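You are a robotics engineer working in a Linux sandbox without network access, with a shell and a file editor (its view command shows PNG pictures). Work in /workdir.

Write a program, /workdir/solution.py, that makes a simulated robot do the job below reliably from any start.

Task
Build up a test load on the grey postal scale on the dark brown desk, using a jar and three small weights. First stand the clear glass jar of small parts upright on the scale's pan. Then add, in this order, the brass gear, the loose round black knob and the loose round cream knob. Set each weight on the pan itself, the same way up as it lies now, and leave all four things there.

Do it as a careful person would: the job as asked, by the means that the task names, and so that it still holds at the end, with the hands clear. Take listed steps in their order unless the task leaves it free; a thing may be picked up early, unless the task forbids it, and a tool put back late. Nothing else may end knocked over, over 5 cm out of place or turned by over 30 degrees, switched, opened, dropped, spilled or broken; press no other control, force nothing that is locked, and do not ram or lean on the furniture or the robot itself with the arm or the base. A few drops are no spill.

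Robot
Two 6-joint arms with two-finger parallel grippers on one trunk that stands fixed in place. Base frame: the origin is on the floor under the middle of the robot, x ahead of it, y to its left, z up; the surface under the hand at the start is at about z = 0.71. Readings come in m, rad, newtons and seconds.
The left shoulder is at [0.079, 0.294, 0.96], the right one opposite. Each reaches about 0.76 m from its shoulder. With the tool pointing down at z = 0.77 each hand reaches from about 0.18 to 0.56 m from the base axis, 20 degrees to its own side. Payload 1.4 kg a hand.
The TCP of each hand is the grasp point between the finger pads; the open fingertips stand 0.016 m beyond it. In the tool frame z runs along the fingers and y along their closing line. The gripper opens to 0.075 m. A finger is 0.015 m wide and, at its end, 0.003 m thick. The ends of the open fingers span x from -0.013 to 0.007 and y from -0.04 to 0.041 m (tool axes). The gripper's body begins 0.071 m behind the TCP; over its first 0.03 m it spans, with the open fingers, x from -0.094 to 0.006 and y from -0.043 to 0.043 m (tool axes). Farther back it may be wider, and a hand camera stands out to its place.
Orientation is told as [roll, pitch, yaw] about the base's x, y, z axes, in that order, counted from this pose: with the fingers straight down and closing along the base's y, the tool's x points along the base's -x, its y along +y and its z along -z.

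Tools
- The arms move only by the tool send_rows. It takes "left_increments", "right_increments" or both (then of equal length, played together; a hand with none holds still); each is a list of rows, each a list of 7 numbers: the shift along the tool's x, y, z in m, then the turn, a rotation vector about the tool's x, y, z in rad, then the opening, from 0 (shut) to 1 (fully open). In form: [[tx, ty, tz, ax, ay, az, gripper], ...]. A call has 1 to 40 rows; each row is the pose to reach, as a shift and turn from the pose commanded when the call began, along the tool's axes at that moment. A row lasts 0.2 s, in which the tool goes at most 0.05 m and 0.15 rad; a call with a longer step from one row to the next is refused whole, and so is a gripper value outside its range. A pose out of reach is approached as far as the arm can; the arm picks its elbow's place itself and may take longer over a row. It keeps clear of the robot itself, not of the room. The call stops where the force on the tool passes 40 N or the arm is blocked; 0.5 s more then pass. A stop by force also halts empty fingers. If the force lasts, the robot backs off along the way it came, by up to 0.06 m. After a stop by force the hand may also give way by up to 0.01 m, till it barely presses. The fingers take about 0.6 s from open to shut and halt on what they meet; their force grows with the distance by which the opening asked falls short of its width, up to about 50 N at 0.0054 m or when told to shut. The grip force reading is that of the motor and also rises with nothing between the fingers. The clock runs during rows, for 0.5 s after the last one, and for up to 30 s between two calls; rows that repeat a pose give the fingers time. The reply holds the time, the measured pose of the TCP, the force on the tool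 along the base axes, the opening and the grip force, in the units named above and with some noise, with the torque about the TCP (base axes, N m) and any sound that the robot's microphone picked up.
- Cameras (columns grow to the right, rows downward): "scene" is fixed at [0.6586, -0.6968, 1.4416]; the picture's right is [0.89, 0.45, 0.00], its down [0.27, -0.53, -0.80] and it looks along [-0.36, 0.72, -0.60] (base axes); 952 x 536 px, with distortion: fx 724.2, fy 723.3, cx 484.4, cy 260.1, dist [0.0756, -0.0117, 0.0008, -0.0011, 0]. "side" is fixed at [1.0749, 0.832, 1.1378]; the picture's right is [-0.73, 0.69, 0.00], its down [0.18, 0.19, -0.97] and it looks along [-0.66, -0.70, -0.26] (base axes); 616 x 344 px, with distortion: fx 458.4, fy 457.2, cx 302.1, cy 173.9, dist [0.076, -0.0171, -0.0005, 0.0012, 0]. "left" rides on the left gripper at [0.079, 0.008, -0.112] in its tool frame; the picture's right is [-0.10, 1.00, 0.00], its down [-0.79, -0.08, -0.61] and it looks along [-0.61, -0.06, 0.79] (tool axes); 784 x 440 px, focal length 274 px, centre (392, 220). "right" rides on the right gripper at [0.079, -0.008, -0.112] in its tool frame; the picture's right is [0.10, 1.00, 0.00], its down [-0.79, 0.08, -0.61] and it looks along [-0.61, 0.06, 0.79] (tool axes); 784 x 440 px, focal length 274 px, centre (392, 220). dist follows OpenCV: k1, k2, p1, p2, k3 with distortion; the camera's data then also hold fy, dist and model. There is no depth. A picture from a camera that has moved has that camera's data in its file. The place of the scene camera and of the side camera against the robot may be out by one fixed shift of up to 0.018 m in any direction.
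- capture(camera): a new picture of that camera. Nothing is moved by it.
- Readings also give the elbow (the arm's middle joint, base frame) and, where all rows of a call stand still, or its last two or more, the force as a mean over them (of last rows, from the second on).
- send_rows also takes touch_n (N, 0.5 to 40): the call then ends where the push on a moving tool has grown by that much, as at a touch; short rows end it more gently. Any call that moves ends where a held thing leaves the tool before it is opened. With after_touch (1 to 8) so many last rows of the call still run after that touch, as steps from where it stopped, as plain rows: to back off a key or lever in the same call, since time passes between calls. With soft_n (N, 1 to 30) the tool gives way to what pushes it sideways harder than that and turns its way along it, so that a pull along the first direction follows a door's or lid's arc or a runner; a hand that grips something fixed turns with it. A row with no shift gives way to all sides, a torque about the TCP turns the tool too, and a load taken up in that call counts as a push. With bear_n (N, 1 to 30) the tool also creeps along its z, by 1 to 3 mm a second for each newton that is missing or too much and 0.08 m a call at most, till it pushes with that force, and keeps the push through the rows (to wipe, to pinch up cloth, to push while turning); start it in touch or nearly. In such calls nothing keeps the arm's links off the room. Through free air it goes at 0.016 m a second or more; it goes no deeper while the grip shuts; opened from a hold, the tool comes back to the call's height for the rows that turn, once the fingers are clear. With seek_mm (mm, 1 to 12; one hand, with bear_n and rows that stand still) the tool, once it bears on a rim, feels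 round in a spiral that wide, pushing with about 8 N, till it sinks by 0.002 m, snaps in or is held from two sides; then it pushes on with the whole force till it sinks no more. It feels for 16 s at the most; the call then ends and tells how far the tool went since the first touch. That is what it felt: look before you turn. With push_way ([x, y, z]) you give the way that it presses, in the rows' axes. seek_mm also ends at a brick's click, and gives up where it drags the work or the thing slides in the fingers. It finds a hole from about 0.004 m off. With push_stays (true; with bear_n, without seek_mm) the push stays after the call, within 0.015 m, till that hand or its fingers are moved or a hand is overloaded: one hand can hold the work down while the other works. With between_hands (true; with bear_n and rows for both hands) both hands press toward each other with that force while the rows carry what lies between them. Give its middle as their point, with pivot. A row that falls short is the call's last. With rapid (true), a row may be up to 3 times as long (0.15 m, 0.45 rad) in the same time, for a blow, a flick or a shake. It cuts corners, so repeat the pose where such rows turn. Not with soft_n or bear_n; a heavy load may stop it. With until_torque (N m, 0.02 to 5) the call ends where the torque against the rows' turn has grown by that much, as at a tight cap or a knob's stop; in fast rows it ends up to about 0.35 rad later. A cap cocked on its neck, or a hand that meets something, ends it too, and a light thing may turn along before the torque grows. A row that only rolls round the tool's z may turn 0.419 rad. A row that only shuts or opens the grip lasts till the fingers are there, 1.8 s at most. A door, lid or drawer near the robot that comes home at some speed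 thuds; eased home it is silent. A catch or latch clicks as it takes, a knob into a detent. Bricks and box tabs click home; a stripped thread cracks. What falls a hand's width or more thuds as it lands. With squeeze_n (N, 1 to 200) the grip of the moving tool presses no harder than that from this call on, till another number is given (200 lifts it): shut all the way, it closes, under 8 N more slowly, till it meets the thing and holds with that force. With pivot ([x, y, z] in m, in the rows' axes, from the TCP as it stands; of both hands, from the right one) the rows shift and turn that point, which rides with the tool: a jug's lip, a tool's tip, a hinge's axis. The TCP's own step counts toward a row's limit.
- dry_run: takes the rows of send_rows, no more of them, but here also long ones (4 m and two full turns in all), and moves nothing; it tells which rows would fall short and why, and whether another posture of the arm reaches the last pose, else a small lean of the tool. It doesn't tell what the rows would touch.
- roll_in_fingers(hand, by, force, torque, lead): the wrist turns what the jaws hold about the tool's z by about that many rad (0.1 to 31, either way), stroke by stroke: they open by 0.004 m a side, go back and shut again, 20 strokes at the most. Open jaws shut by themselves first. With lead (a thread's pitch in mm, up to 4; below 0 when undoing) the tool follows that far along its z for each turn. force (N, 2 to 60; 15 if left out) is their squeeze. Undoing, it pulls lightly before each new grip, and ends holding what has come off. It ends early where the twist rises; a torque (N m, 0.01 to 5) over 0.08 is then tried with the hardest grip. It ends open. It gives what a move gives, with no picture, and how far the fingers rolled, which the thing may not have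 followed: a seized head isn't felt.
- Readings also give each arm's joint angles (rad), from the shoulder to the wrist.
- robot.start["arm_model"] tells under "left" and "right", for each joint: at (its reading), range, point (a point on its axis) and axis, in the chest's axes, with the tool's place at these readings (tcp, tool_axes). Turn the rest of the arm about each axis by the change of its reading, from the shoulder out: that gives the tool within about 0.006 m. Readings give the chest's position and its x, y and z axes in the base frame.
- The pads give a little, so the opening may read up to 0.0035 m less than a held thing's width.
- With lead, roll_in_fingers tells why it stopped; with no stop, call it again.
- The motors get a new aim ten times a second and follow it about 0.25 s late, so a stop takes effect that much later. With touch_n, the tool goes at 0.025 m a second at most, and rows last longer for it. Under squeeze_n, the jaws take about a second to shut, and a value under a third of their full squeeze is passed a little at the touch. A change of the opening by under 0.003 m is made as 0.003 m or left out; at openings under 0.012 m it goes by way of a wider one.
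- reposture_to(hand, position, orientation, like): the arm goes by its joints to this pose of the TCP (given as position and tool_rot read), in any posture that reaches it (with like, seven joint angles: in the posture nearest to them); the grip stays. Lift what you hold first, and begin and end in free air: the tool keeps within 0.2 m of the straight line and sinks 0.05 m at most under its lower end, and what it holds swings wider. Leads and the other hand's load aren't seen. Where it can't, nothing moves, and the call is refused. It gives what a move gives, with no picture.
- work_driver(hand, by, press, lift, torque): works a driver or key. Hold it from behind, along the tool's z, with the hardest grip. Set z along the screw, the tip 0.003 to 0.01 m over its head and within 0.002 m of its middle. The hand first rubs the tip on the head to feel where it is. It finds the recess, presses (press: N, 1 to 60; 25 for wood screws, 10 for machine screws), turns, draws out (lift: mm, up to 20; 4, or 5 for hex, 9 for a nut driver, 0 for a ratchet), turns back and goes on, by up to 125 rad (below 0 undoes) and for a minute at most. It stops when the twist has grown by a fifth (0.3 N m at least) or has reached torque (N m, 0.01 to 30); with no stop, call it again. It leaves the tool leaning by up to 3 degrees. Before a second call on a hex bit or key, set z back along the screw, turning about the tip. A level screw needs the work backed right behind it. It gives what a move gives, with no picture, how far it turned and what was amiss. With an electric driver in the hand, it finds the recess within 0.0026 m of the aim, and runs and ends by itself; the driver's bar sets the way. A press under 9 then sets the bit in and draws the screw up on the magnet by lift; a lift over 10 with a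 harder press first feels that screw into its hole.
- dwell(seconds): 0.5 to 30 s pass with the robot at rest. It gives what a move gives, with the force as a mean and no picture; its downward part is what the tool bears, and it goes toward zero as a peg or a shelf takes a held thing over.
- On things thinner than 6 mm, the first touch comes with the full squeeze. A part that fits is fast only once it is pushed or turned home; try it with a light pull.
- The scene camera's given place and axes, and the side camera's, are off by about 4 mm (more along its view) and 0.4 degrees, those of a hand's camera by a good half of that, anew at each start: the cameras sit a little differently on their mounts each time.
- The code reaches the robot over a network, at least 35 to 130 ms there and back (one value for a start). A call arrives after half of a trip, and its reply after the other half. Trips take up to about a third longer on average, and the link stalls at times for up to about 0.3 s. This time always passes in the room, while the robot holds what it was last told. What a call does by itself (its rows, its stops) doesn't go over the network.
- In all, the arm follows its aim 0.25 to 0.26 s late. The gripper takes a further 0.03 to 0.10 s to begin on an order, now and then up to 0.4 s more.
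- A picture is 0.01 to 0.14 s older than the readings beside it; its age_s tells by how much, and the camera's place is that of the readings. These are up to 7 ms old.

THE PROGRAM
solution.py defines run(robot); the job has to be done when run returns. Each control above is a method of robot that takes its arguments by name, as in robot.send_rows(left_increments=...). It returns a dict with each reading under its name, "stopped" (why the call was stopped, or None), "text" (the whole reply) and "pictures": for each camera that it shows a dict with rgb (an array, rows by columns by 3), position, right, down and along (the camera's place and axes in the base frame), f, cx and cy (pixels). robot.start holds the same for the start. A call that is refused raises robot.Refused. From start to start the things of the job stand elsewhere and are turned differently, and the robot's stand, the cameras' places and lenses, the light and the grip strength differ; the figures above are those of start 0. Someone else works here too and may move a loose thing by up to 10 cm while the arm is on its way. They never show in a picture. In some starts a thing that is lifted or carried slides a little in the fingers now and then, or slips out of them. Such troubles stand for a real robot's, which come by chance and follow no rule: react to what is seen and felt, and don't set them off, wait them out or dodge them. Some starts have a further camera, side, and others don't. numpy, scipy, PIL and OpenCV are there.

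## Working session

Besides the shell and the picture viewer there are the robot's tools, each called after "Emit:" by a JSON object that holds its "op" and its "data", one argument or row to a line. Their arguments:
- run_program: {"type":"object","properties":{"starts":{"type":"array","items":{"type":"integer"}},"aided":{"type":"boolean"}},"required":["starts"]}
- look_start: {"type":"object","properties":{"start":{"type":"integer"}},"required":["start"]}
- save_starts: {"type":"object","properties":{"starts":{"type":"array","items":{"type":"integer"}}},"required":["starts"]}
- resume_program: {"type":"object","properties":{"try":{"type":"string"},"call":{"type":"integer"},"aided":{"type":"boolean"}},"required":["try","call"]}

Start 0 reads:
clock: 0.0
left_position: [0.3334, 0.2087, 0.9671]
left_tool_rot: [0.011, 0.013, -0.002]
left_force: [-0.5, 0.1, 0.7]
left_wrist_torque: [0.0, 0.02, -0.01]
left_gripper_width: 0.075
left_grasp_force: 0.2
left_joint angles: [0.283, 0.236, 0.0, 1.614, 1.307, 1.578, 0.283]
left_elbow: [0.139, 0.2769, 1.2171]
right_position: [0.2865, -0.4267, 0.9629]
right_tool_rot: [-0.012, 0.0, -0.004]
right_force: [-0.8, -0.4, -0.4]
right_wrist_torque: [-0.01, -0.05, -0.01]
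right_gripper_width: 0.075
right_grasp_force: 0.0
right_joint angles: [-0.433, 0.099, 0.0, 1.789, 1.248, 1.581, -0.429]
right_elbow: [0.102, -0.3191, 1.223]
chest position: [-0.0002, -0.0, 0.9599]
chest axes: [[1.0, 0.0, 0.0], [0.0, 1.0, 0.0], [0.0, 0.0, 1.0]]
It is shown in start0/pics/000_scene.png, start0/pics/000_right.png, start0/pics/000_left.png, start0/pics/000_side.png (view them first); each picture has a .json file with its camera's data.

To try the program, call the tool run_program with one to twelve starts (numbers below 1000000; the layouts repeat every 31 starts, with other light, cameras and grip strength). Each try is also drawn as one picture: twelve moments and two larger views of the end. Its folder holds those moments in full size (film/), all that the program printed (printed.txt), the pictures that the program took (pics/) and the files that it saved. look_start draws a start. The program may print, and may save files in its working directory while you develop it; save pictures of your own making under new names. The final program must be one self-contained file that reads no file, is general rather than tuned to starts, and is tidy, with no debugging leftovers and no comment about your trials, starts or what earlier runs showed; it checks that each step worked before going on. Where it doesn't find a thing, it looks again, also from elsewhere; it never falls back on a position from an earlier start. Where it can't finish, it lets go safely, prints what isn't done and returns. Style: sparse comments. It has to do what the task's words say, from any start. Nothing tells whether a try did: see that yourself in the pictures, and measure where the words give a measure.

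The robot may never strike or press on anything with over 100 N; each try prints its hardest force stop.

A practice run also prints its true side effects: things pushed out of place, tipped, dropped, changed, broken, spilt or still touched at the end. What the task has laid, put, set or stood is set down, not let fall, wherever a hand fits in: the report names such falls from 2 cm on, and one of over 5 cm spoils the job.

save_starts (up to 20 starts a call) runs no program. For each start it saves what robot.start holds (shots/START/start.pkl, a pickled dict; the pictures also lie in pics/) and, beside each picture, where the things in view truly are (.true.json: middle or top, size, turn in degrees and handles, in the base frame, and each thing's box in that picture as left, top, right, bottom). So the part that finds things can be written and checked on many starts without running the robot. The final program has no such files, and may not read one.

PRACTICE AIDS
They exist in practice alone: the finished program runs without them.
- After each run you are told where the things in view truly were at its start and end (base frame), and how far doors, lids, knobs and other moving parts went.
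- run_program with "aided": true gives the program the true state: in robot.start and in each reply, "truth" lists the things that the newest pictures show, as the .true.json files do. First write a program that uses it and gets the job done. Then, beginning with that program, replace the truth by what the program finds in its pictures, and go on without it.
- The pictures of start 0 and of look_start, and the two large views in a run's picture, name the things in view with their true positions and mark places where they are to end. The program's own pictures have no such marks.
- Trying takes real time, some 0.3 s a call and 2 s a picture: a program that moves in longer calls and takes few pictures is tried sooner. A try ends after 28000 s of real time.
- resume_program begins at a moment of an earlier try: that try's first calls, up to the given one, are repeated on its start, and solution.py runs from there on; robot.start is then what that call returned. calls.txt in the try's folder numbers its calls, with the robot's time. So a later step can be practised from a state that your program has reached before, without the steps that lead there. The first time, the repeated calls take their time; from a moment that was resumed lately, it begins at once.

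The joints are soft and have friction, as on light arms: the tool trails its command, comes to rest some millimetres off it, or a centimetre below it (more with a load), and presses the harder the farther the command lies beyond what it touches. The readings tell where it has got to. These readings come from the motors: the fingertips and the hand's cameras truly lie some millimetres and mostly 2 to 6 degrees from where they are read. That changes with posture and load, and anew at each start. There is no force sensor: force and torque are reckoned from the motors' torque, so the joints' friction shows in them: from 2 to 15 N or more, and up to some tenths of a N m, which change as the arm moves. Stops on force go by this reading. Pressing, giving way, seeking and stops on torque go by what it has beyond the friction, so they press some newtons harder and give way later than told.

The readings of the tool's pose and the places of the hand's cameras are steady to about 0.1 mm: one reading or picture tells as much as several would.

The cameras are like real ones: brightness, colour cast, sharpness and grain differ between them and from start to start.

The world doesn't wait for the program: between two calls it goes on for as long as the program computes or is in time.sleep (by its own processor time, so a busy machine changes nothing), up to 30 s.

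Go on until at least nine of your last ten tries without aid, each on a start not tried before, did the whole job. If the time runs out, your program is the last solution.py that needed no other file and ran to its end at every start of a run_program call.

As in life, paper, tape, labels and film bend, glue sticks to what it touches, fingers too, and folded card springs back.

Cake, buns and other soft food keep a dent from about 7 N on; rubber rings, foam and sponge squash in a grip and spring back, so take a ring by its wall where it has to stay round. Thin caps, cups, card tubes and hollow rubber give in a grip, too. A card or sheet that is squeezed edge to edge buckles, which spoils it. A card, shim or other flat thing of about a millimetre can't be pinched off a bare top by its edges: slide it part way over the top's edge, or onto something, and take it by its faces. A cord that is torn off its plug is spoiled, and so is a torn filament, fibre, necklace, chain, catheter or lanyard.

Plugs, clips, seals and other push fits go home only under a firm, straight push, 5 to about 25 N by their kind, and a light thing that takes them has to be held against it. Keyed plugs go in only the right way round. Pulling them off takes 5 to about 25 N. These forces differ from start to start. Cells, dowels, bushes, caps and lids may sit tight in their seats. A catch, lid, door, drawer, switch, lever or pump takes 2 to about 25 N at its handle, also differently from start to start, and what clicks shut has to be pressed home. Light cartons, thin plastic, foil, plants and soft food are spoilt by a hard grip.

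```bash
cd /workdir; ls -laR . | head -60; cat start0/pics/*.json; nproc; python3 -c "import cv2,scipy,numpy;print(cv2.__version__,scipy.__version__,numpy.__version__)"
```

```text
.:
total 16
drwxr-xr-x  4 agent agent 4096 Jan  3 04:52 .
drwxr-xr-x 22 root  root  4096 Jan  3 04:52 ..
drwxr-xr-x  2 agent agent 4096 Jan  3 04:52 pics
drwxr-xr-x  3 agent agent 4096 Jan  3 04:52 start0

./pics:
total 8
drwxr-xr-x 2 agent agent 4096 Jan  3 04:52 .
drwxr-xr-x 4 agent agent 4096 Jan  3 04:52 ..

./start0:
total 12
drwxr-xr-x 3 agent agent 4096 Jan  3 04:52 .
drwxr-xr-x 4 agent agent 4096 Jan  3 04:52 ..
drwxr-xr-x 2 agent agent 4096 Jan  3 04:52 pics

./start0/pics:
total 2052
drwxr-xr-x 2 agent agent   4096 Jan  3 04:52 .
drwxr-xr-x 3 agent agent   4096 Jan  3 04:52 ..
-rw-r--r-- 1 agent agent    197 Jan  1  1970 000_left.json
-rw-r--r-- 1 agent agent 519367 Jan  1  1970 000_left.png
-rw-r--r-- 1 agent agent    200 Jan  1  1970 000_right.json
-rw-r--r-- 1 agent agent 482106 Jan  1  1970 000_right.png
-rw-r--r-- 1 agent agent    277 Jan  1  1970 000_scene.json
-rw-r--r-- 1 agent agent 759633 Jan  1  1970 000_scene.png
-rw-r--r-- 1 agent agent    275 Jan  1  1970 000_side.json
-rw-r--r-- 1 agent agent 309615 Jan  1  1970 000_side.png
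{"position": [0.2551, 0.2156, 1.0782], "right": [0.1002, 0.9949, 0.008], "down": [0.7946, -0.0849, 0.6012], "along": [0.5989, -0.0539, -0.799], "f": 274.3, "cx": 392.0, "cy": 220.0, "age_s": 0.035}{"position": [0.2068, -0.4332, 1.0744], "right": [-0.0922, 0.9957, -0.0138], "down": [0.7875, 0.0814, 0.6109], "along": [0.6093, 0.0454, -0.7916], "f": 274.3, "cx": 392.0, "cy": 220.0, "age_s": 0.027}{"position": [0.6586, -0.6968, 1.4416], "right": [0.8927, 0.4506, 0.0], "down": [0.2693, -0.5335, -0.8018], "along": [-0.3613, 0.7158, -0.5976], "f": 724.2, "cx": 484.4, "cy": 260.1, "fy": 723.3, "dist": [0.0756, -0.0117, 0.0008, -0.0011, 0], "model": "radial", "age_s": 0.034}{"position": [1.0749, 0.832, 1.1378], "right": [-0.7255, 0.6882, 0.0], "down": [0.1802, 0.1899, -0.9651], "along": [-0.6642, -0.7002, -0.2618], "f": 458.4, "cx": 302.1, "cy": 173.9, "fy": 457.2, "dist": [0.076, -0.0171, -0.0005, 0.0012, 0], "model": "radial", "age_s": 0.022}2
4.12.0 1.16.1 2.3.5
```

View /workdir/start0/pics/000_scene.png

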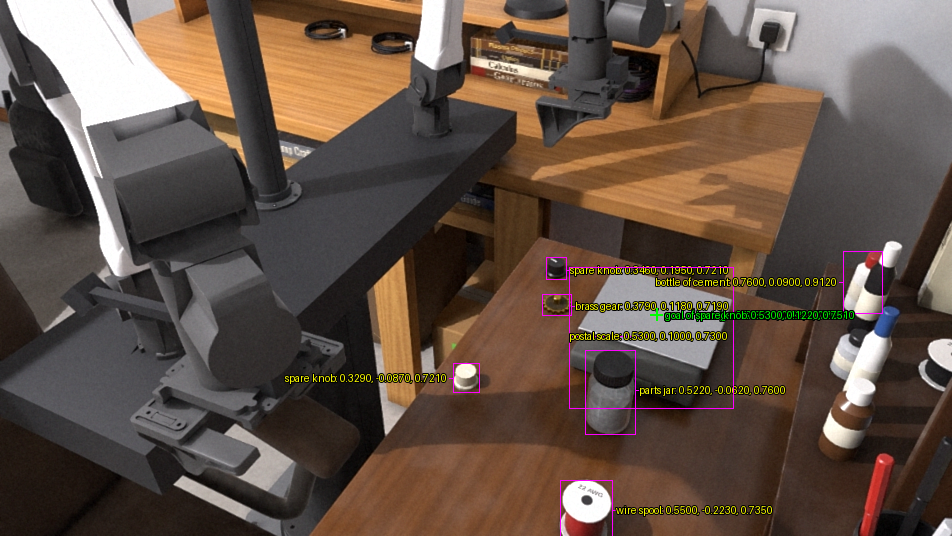

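View /workdir/start0/pics/000_right.png

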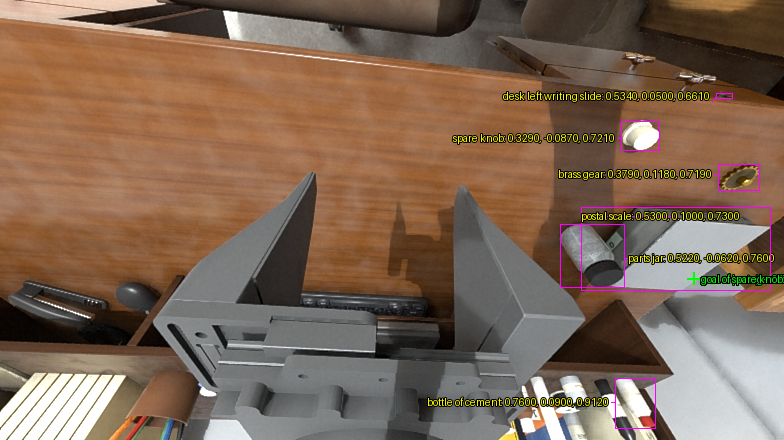

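View /workdir/start0/pics/000_left.png

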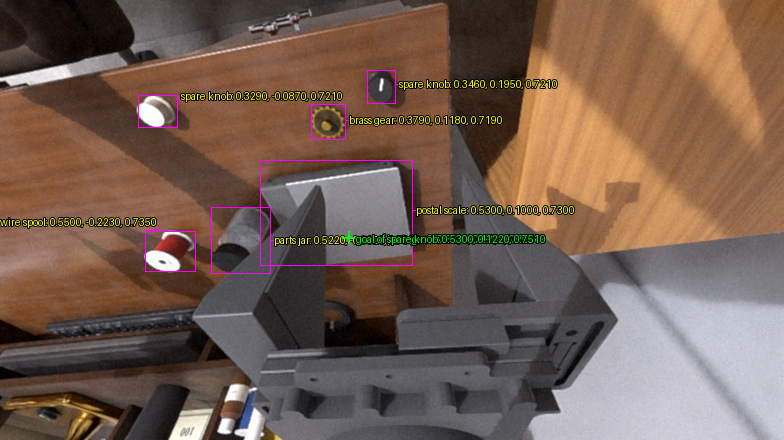

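View /workdir/start0/pics/000_side.png

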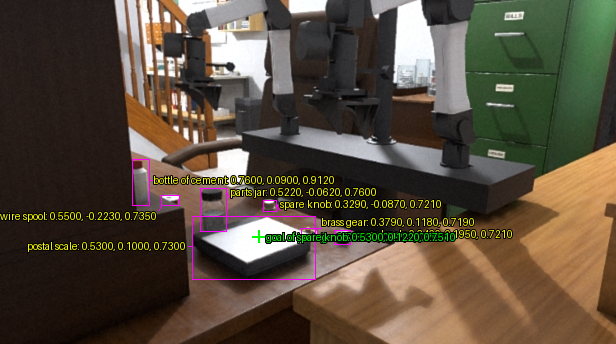

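Emit:
{"op": "save_starts", "data": {
  "starts": [0,1,2,3,4,5,6,7,8,9,10,11,12,13,14,15,16,17,18,19]
}}

```text
shots/0: start.pkl, pics/000_scene.true.json, pics/000_right.true.json, pics/000_left.true.json, pics/000_side.true.json
shots/1: start.pkl, pics/000_scene.true.json, pics/000_right.true.json, pics/000_left.true.json, pics/000_side.true.json
shots/2: start.pkl, pics/000_scene.true.json, pics/000_right.true.json, pics/000_left.true.json, pics/000_side.true.json
shots/3: start.pkl, pics/000_scene.true.json, pics/000_right.true.json, pics/000_left.true.json, pics/000_side.true.json
shots/4: start.pkl, pics/000_scene.true.json, pics/000_right.true.json, pics/000_left.true.json, pics/000_side.true.json
shots/5: start.pkl, pics/000_scene.true.json, pics/000_right.true.json, pics/000_left.true.json, pics/000_side.true.json
shots/6: start.pkl, pics/000_scene.true.json, pics/000_right.true.json, pics/000_left.true.json, pics/000_side.true.json
shots/7: start.pkl, pics/000_scene.true.json, pics/000_right.true.json, pics/000_left.true.json, pics/000_side.true.json
shots/8: start.pkl, pics/000_scene.true.json, pics/000_right.true.json, pics/000_left.true.json, pics/000_side.true.json
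shots/9: start.pkl, pics/000_scene.true.json, pics/000_right.true.json, pics/000_left.true.json, pics/000_side.true.json
shots/10: start.pkl, pics/000_scene.true.json, pics/000_right.true.json, pics/000_left.true.json, pics/000_side.true.json
shots/11: start.pkl, pics/000_scene.true.json, pics/000_right.true.json, pics/000_left.true.json, pics/000_side.true.json
shots/12: start.pkl, pics/000_scene.true.json, pics/000_right.true.json, pics/000_left.true.json, pics/000_side.true.json
shots/13: start.pkl, pics/000_scene.true.json, pics/000_right.true.json, pics/000_left.true.json, pics/000_side.true.json
shots/14: start.pkl, pics/000_scene.true.json, pics/000_right.true.json, pics/000_left.true.json, pics/000_side.true.json
shots/15: start.pkl, pics/000_scene.true.json, pics/000_right.true.json, pics/000_left.true.json, pics/000_side.true.json
shots/16: start.pkl, pics/000_scene.true.json, pics/000_right.true.json, pics/000_left.true.json, pics/000_side.true.json
shots/17: start.pkl, pics/000_scene.true.json, pics/000_right.true.json, pics/000_left.true.json, pics/000_side.true.json
shots/18: start.pkl, pics/000_scene.true.json, pics/000_right.true.json, pics/000_left.true.json, pics/000_side.true.json
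shots/19: start.pkl, pics/000_scene.true.json, pics/000_right.true.json, pics/000_left.true.json, pics/000_side.true.json
```

```bash
cd /workdir; ls shots shots/0 shots/0/pics; cat shots/0/pics/*scene.true.json; python3 -c "
import pickle
d=pickle.load(open('shots/0/start.pkl','rb'))
for k,v in d.items():
    if k!='pictures': print(k,':',v)
for k,v in d['pictures'].items(): print(k,{a:(b if a!='rgb' else b.shape) for a,b in v.items()})
"; pip list 2>/dev/null; free -g
```

```text
shots:
0
1
10
11
12
13
14
15
16
17
18
19
2
3
4
5
6
7
8
9

shots/0:
pics
start.pkl

shots/0/pics:
000_left.json
000_left.png
000_left.true.json
000_right.json
000_right.png
000_right.true.json
000_scene.json
000_scene.png
000_scene.true.json
000_side.json
000_side.png
000_side.true.json
{"time_s": 0.0, "things": [{"name": "parts jar", "centre": [0.522, -0.062, 0.76], "size": [0.056, 0.056, 0.1], "yaw": 162.0, "tilt": 0, "foot_top_z": [0.71, 0.81], "box": [585, 350, 635, 434]}, {"name": "postal scale pan", "top": [0.53, 0.122, 0.751], "size": [0.17, 0.15], "yaw": 0.0}, {"name": "brass gear", "centre": [0.379, 0.118, 0.719], "size": [0.044, 0.044, 0.018], "yaw": 26.0, "tilt": 0, "foot_top_z": [0.71, 0.728], "box": [542, 294, 571, 315]}, {"name": "spare knob", "centre": [0.346, 0.195, 0.721], "size": [0.034, 0.034, 0.022], "yaw": 71.0, "tilt": 0, "foot_top_z": [0.71, 0.732], "box": [546, 257, 566, 279]}, {"name": "spare knob", "centre": [0.329, -0.087, 0.721], "size": [0.034, 0.034, 0.022], "yaw": -105.0, "tilt": 0, "foot_top_z": [0.71, 0.732], "box": [453, 363, 479, 392]}, {"name": "postal scale", "centre": [0.53, 0.1, 0.73], "size": [0.18, 0.205, 0.041], "yaw": 0.0, "tilt": 0, "foot_top_z": [0.71, 0.751], "box": [569, 267, 733, 408]}, {"name": "desk left writing slide", "centre": [0.534, 0.05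, 0.661], "handles": [[0.284, 0.05, 0.661]], "moves": "slides", "axis": [-1.0, 0.0, 0.0], "now": 0.0, "shut_open": [0.0, 0.3]}, {"name": "wire spool", "centre": [0.55, -0.223, 0.735], "size": [0.052, 0.052, 0.05], "yaw": 0.0, "tilt": 0, "foot_top_z": [0.71, 0.76], "box": [560, 480, 612, 538]}, {"name": "bottle of cement", "centre": [0.76, 0.09, 0.912], "size": [0.03, 0.03, 0.075], "yaw": -90.0, "tilt": 0, "foot_top_z": [0.875, 0.95], "box": [843, 251, 882, 313]}]}stopped : None
text : clock: 0.0
left_position: [0.3334, 0.2087, 0.9671]
left_tool_rot: [0.011, 0.013, -0.002]
left_force: [-0.5, 0.1, 0.7]
left_wrist_torque: [0.0, 0.02, -0.01]
left_gripper_width: 0.075
left_grasp_force: 0.2
left_joint angles: [0.283, 0.236, 0.0, 1.614, 1.307, 1.578, 0.283]
left_elbow: [0.139, 0.2769, 1.2171]
right_position: [0.2865, -0.4267, 0.9629]
right_tool_rot: [-0.012, 0.0, -0.004]
right_force: [-0.8, -0.4, -0.4]
right_wrist_torque: [-0.01, -0.05, -0.01]
right_gripper_width: 0.075
right_grasp_force: 0.0
right_joint angles: [-0.433, 0.099, 0.0, 1.789, 1.248, 1.581, -0.429]
right_elbow: [0.102, -0.3191, 1.223]
chest position: [-0.0002, -0.0, 0.9599]
chest axes: [[1.0, 0.0, 0.0], [0.0, 1.0, 0.0], [0.0, 0.0, 1.0]]
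clock : 0.0
left_position : [0.3334, 0.2087, 0.9671]
left_tool_rot : [0.011, 0.013, -0.002]
left_force : [-0.5, 0.1, 0.7]
left_wrist_torque : [0.0, 0.02, -0.01]
left_gripper_width : 0.075
left_grasp_force : 0.2
left_joint angles : [0.283, 0.236, 0.0, 1.614, 1.307, 1.578, 0.283]
left_elbow : [0.139, 0.2769, 1.2171]
right_position : [0.2865, -0.4267, 0.9629]
right_tool_rot : [-0.012, 0.0, -0.004]
right_force : [-0.8, -0.4, -0.4]
right_wrist_torque : [-0.01, -0.05, -0.01]
right_gripper_width : 0.075
right_grasp_force : 0.0
right_joint angles : [-0.433, 0.099, 0.0, 1.789, 1.248, 1.581, -0.429]
right_elbow : [0.102, -0.3191, 1.223]
chest position : [-0.0002, -0.0, 0.9599]
chest axes : [[1.0, 0.0, 0.0], [0.0, 1.0, 0.0], [0.0, 0.0, 1.0]]
arm_model : {'left': {'at': [0.28344, 0.23632, 0.0, 1.61373, 1.30673, 1.5776, 0.28205], 'range': [[-2.58309, 3.01942], [-1.53589, 2.05949], [0.0, 0.0], [0.03491, 3.05433], [-1.53589, 1.53589], [0.03491, 3.10669], [-2.05949, 2.05949]], 'point': [[0.06, 0.3, -0.0409], [0.0792, 0.2944, 0.0], [0.0792, 0.2944, 0.0], [0.1385, 0.2771, 0.2567], [0.3805, 0.2066, 0.2468], [0.4174, 0.1959, 0.1722], [0.379, 0.2073, 0.1375]], 'axis': [[0.0, 0.0, -1.0], [0.2797, 0.9601, 0.0], [0.0, 0.0, 0.0], [0.2797, 0.9601, 0.0], [0.2797, 0.9601, 0.0], [0.96, -0.2796, -0.0152], [0.0127, -0.0108, 0.9999]], 'slides': [False, False, False, False, False, False, False], 'tcp': [0.3333, 0.2088, 0.0071], 'tool_axes': [[-0.9999, 0.0014, 0.0127], [0.0016, 0.9999, 0.0107], [-0.0127, 0.0108, -0.9999]]}, 'right': {'at': [-0.43319, 0.09896, 0.0, 1.78966, 1.24791, 1.58179, -0.42883], 'range': [[-2.58309, 3.01942], [-1.53589, 2.05949], [0.0, 0.0], [0.03491, 3.05433], [-1.53589, 1.53589], [0.03491, 3.10669], [-2.05949, 2.05949]], 'point': [[0.06, -0.3, -0.0409], [0.0782, -0.3084, 0.0], [0.0782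, -0.3084, 0.0], [0.1018, -0.3193, 0.2627], [0.3301, -0.4249, 0.2431], [0.3663, -0.4416, 0.1693], [0.3304, -0.4255, 0.1338]], 'axis': [[0.0, 0.0, 1.0], [0.4197, 0.9077, 0.0], [0.0, 0.0, 0.0], [0.4197, 0.9077, 0.0], [0.4197, 0.9077, 0.0], [-0.9077, 0.4197, -0.005], [-0.0001, -0.0121, -0.9999]], 'slides': [False, False, False, False, False, False, False], 'tcp': [0.2864, -0.4269, 0.0029], 'tool_axes': [[-1.0, 0.0042, 0.0001], [0.0042, 0.9999, -0.0121], [-0.0001, -0.0121, -0.9999]]}}
scene {'position': array([ 0.6586, -0.6968,  1.4416]), 'right': array([0.8927, 0.4506, 0.    ]), 'down': array([ 0.2693, -0.5335, -0.8018]), 'along': array([-0.3613,  0.7158, -0.5976]), 'f': 724.2, 'cx': 484.4, 'cy': 260.1, 'fy': 723.3, 'dist': array([ 0.0756, -0.0117,  0.0008, -0.0011,  0.    ]), 'model': 'radial', 'age_s': 0.034, 'rgb': (536, 952, 3)}
right {'position': array([ 0.2068, -0.4332,  1.0744]), 'right': array([-0.0922,  0.9957, -0.0138]), 'down': array([0.7875, 0.0814, 0.6109]), 'along': array([ 0.6093,  0.0454, -0.7916]), 'f': 274.3, 'cx': 392.0, 'cy': 220.0, 'age_s': 0.027, 'rgb': (440, 784, 3)}
left {'position': array([0.2551, 0.2156, 1.0782]), 'right': array([0.1002, 0.9949, 0.008 ]), 'down': array([ 0.7946, -0.0849,  0.6012]), 'along': array([ 0.5989, -0.0539, -0.799 ]), 'f': 274.3, 'cx': 392.0, 'cy': 220.0, 'age_s': 0.035, 'rgb': (440, 784, 3)}
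side {'position': array([1.0749, 0.832 , 1.1378]), 'right': array([-0.7255,  0.6882,  0.    ]), 'down': array([ 0.1802,  0.1899, -0.9651]), 'along': array([-0.6642, -0.7002, -0.2618]), 'f': 458.4, 'cx': 302.1, 'cy': 173.9, 'fy': 457.2, 'dist': array([ 0.076 , -0.0171, -0.0005,  0.0012,  0.    ]), 'model': 'radial', 'age_s': 0.022, 'rgb': (344, 616, 3)}
               total        used        free      shared  buff/cache   available
Mem:               3           0           3           0           0           3
Swap:              0           0           0
```

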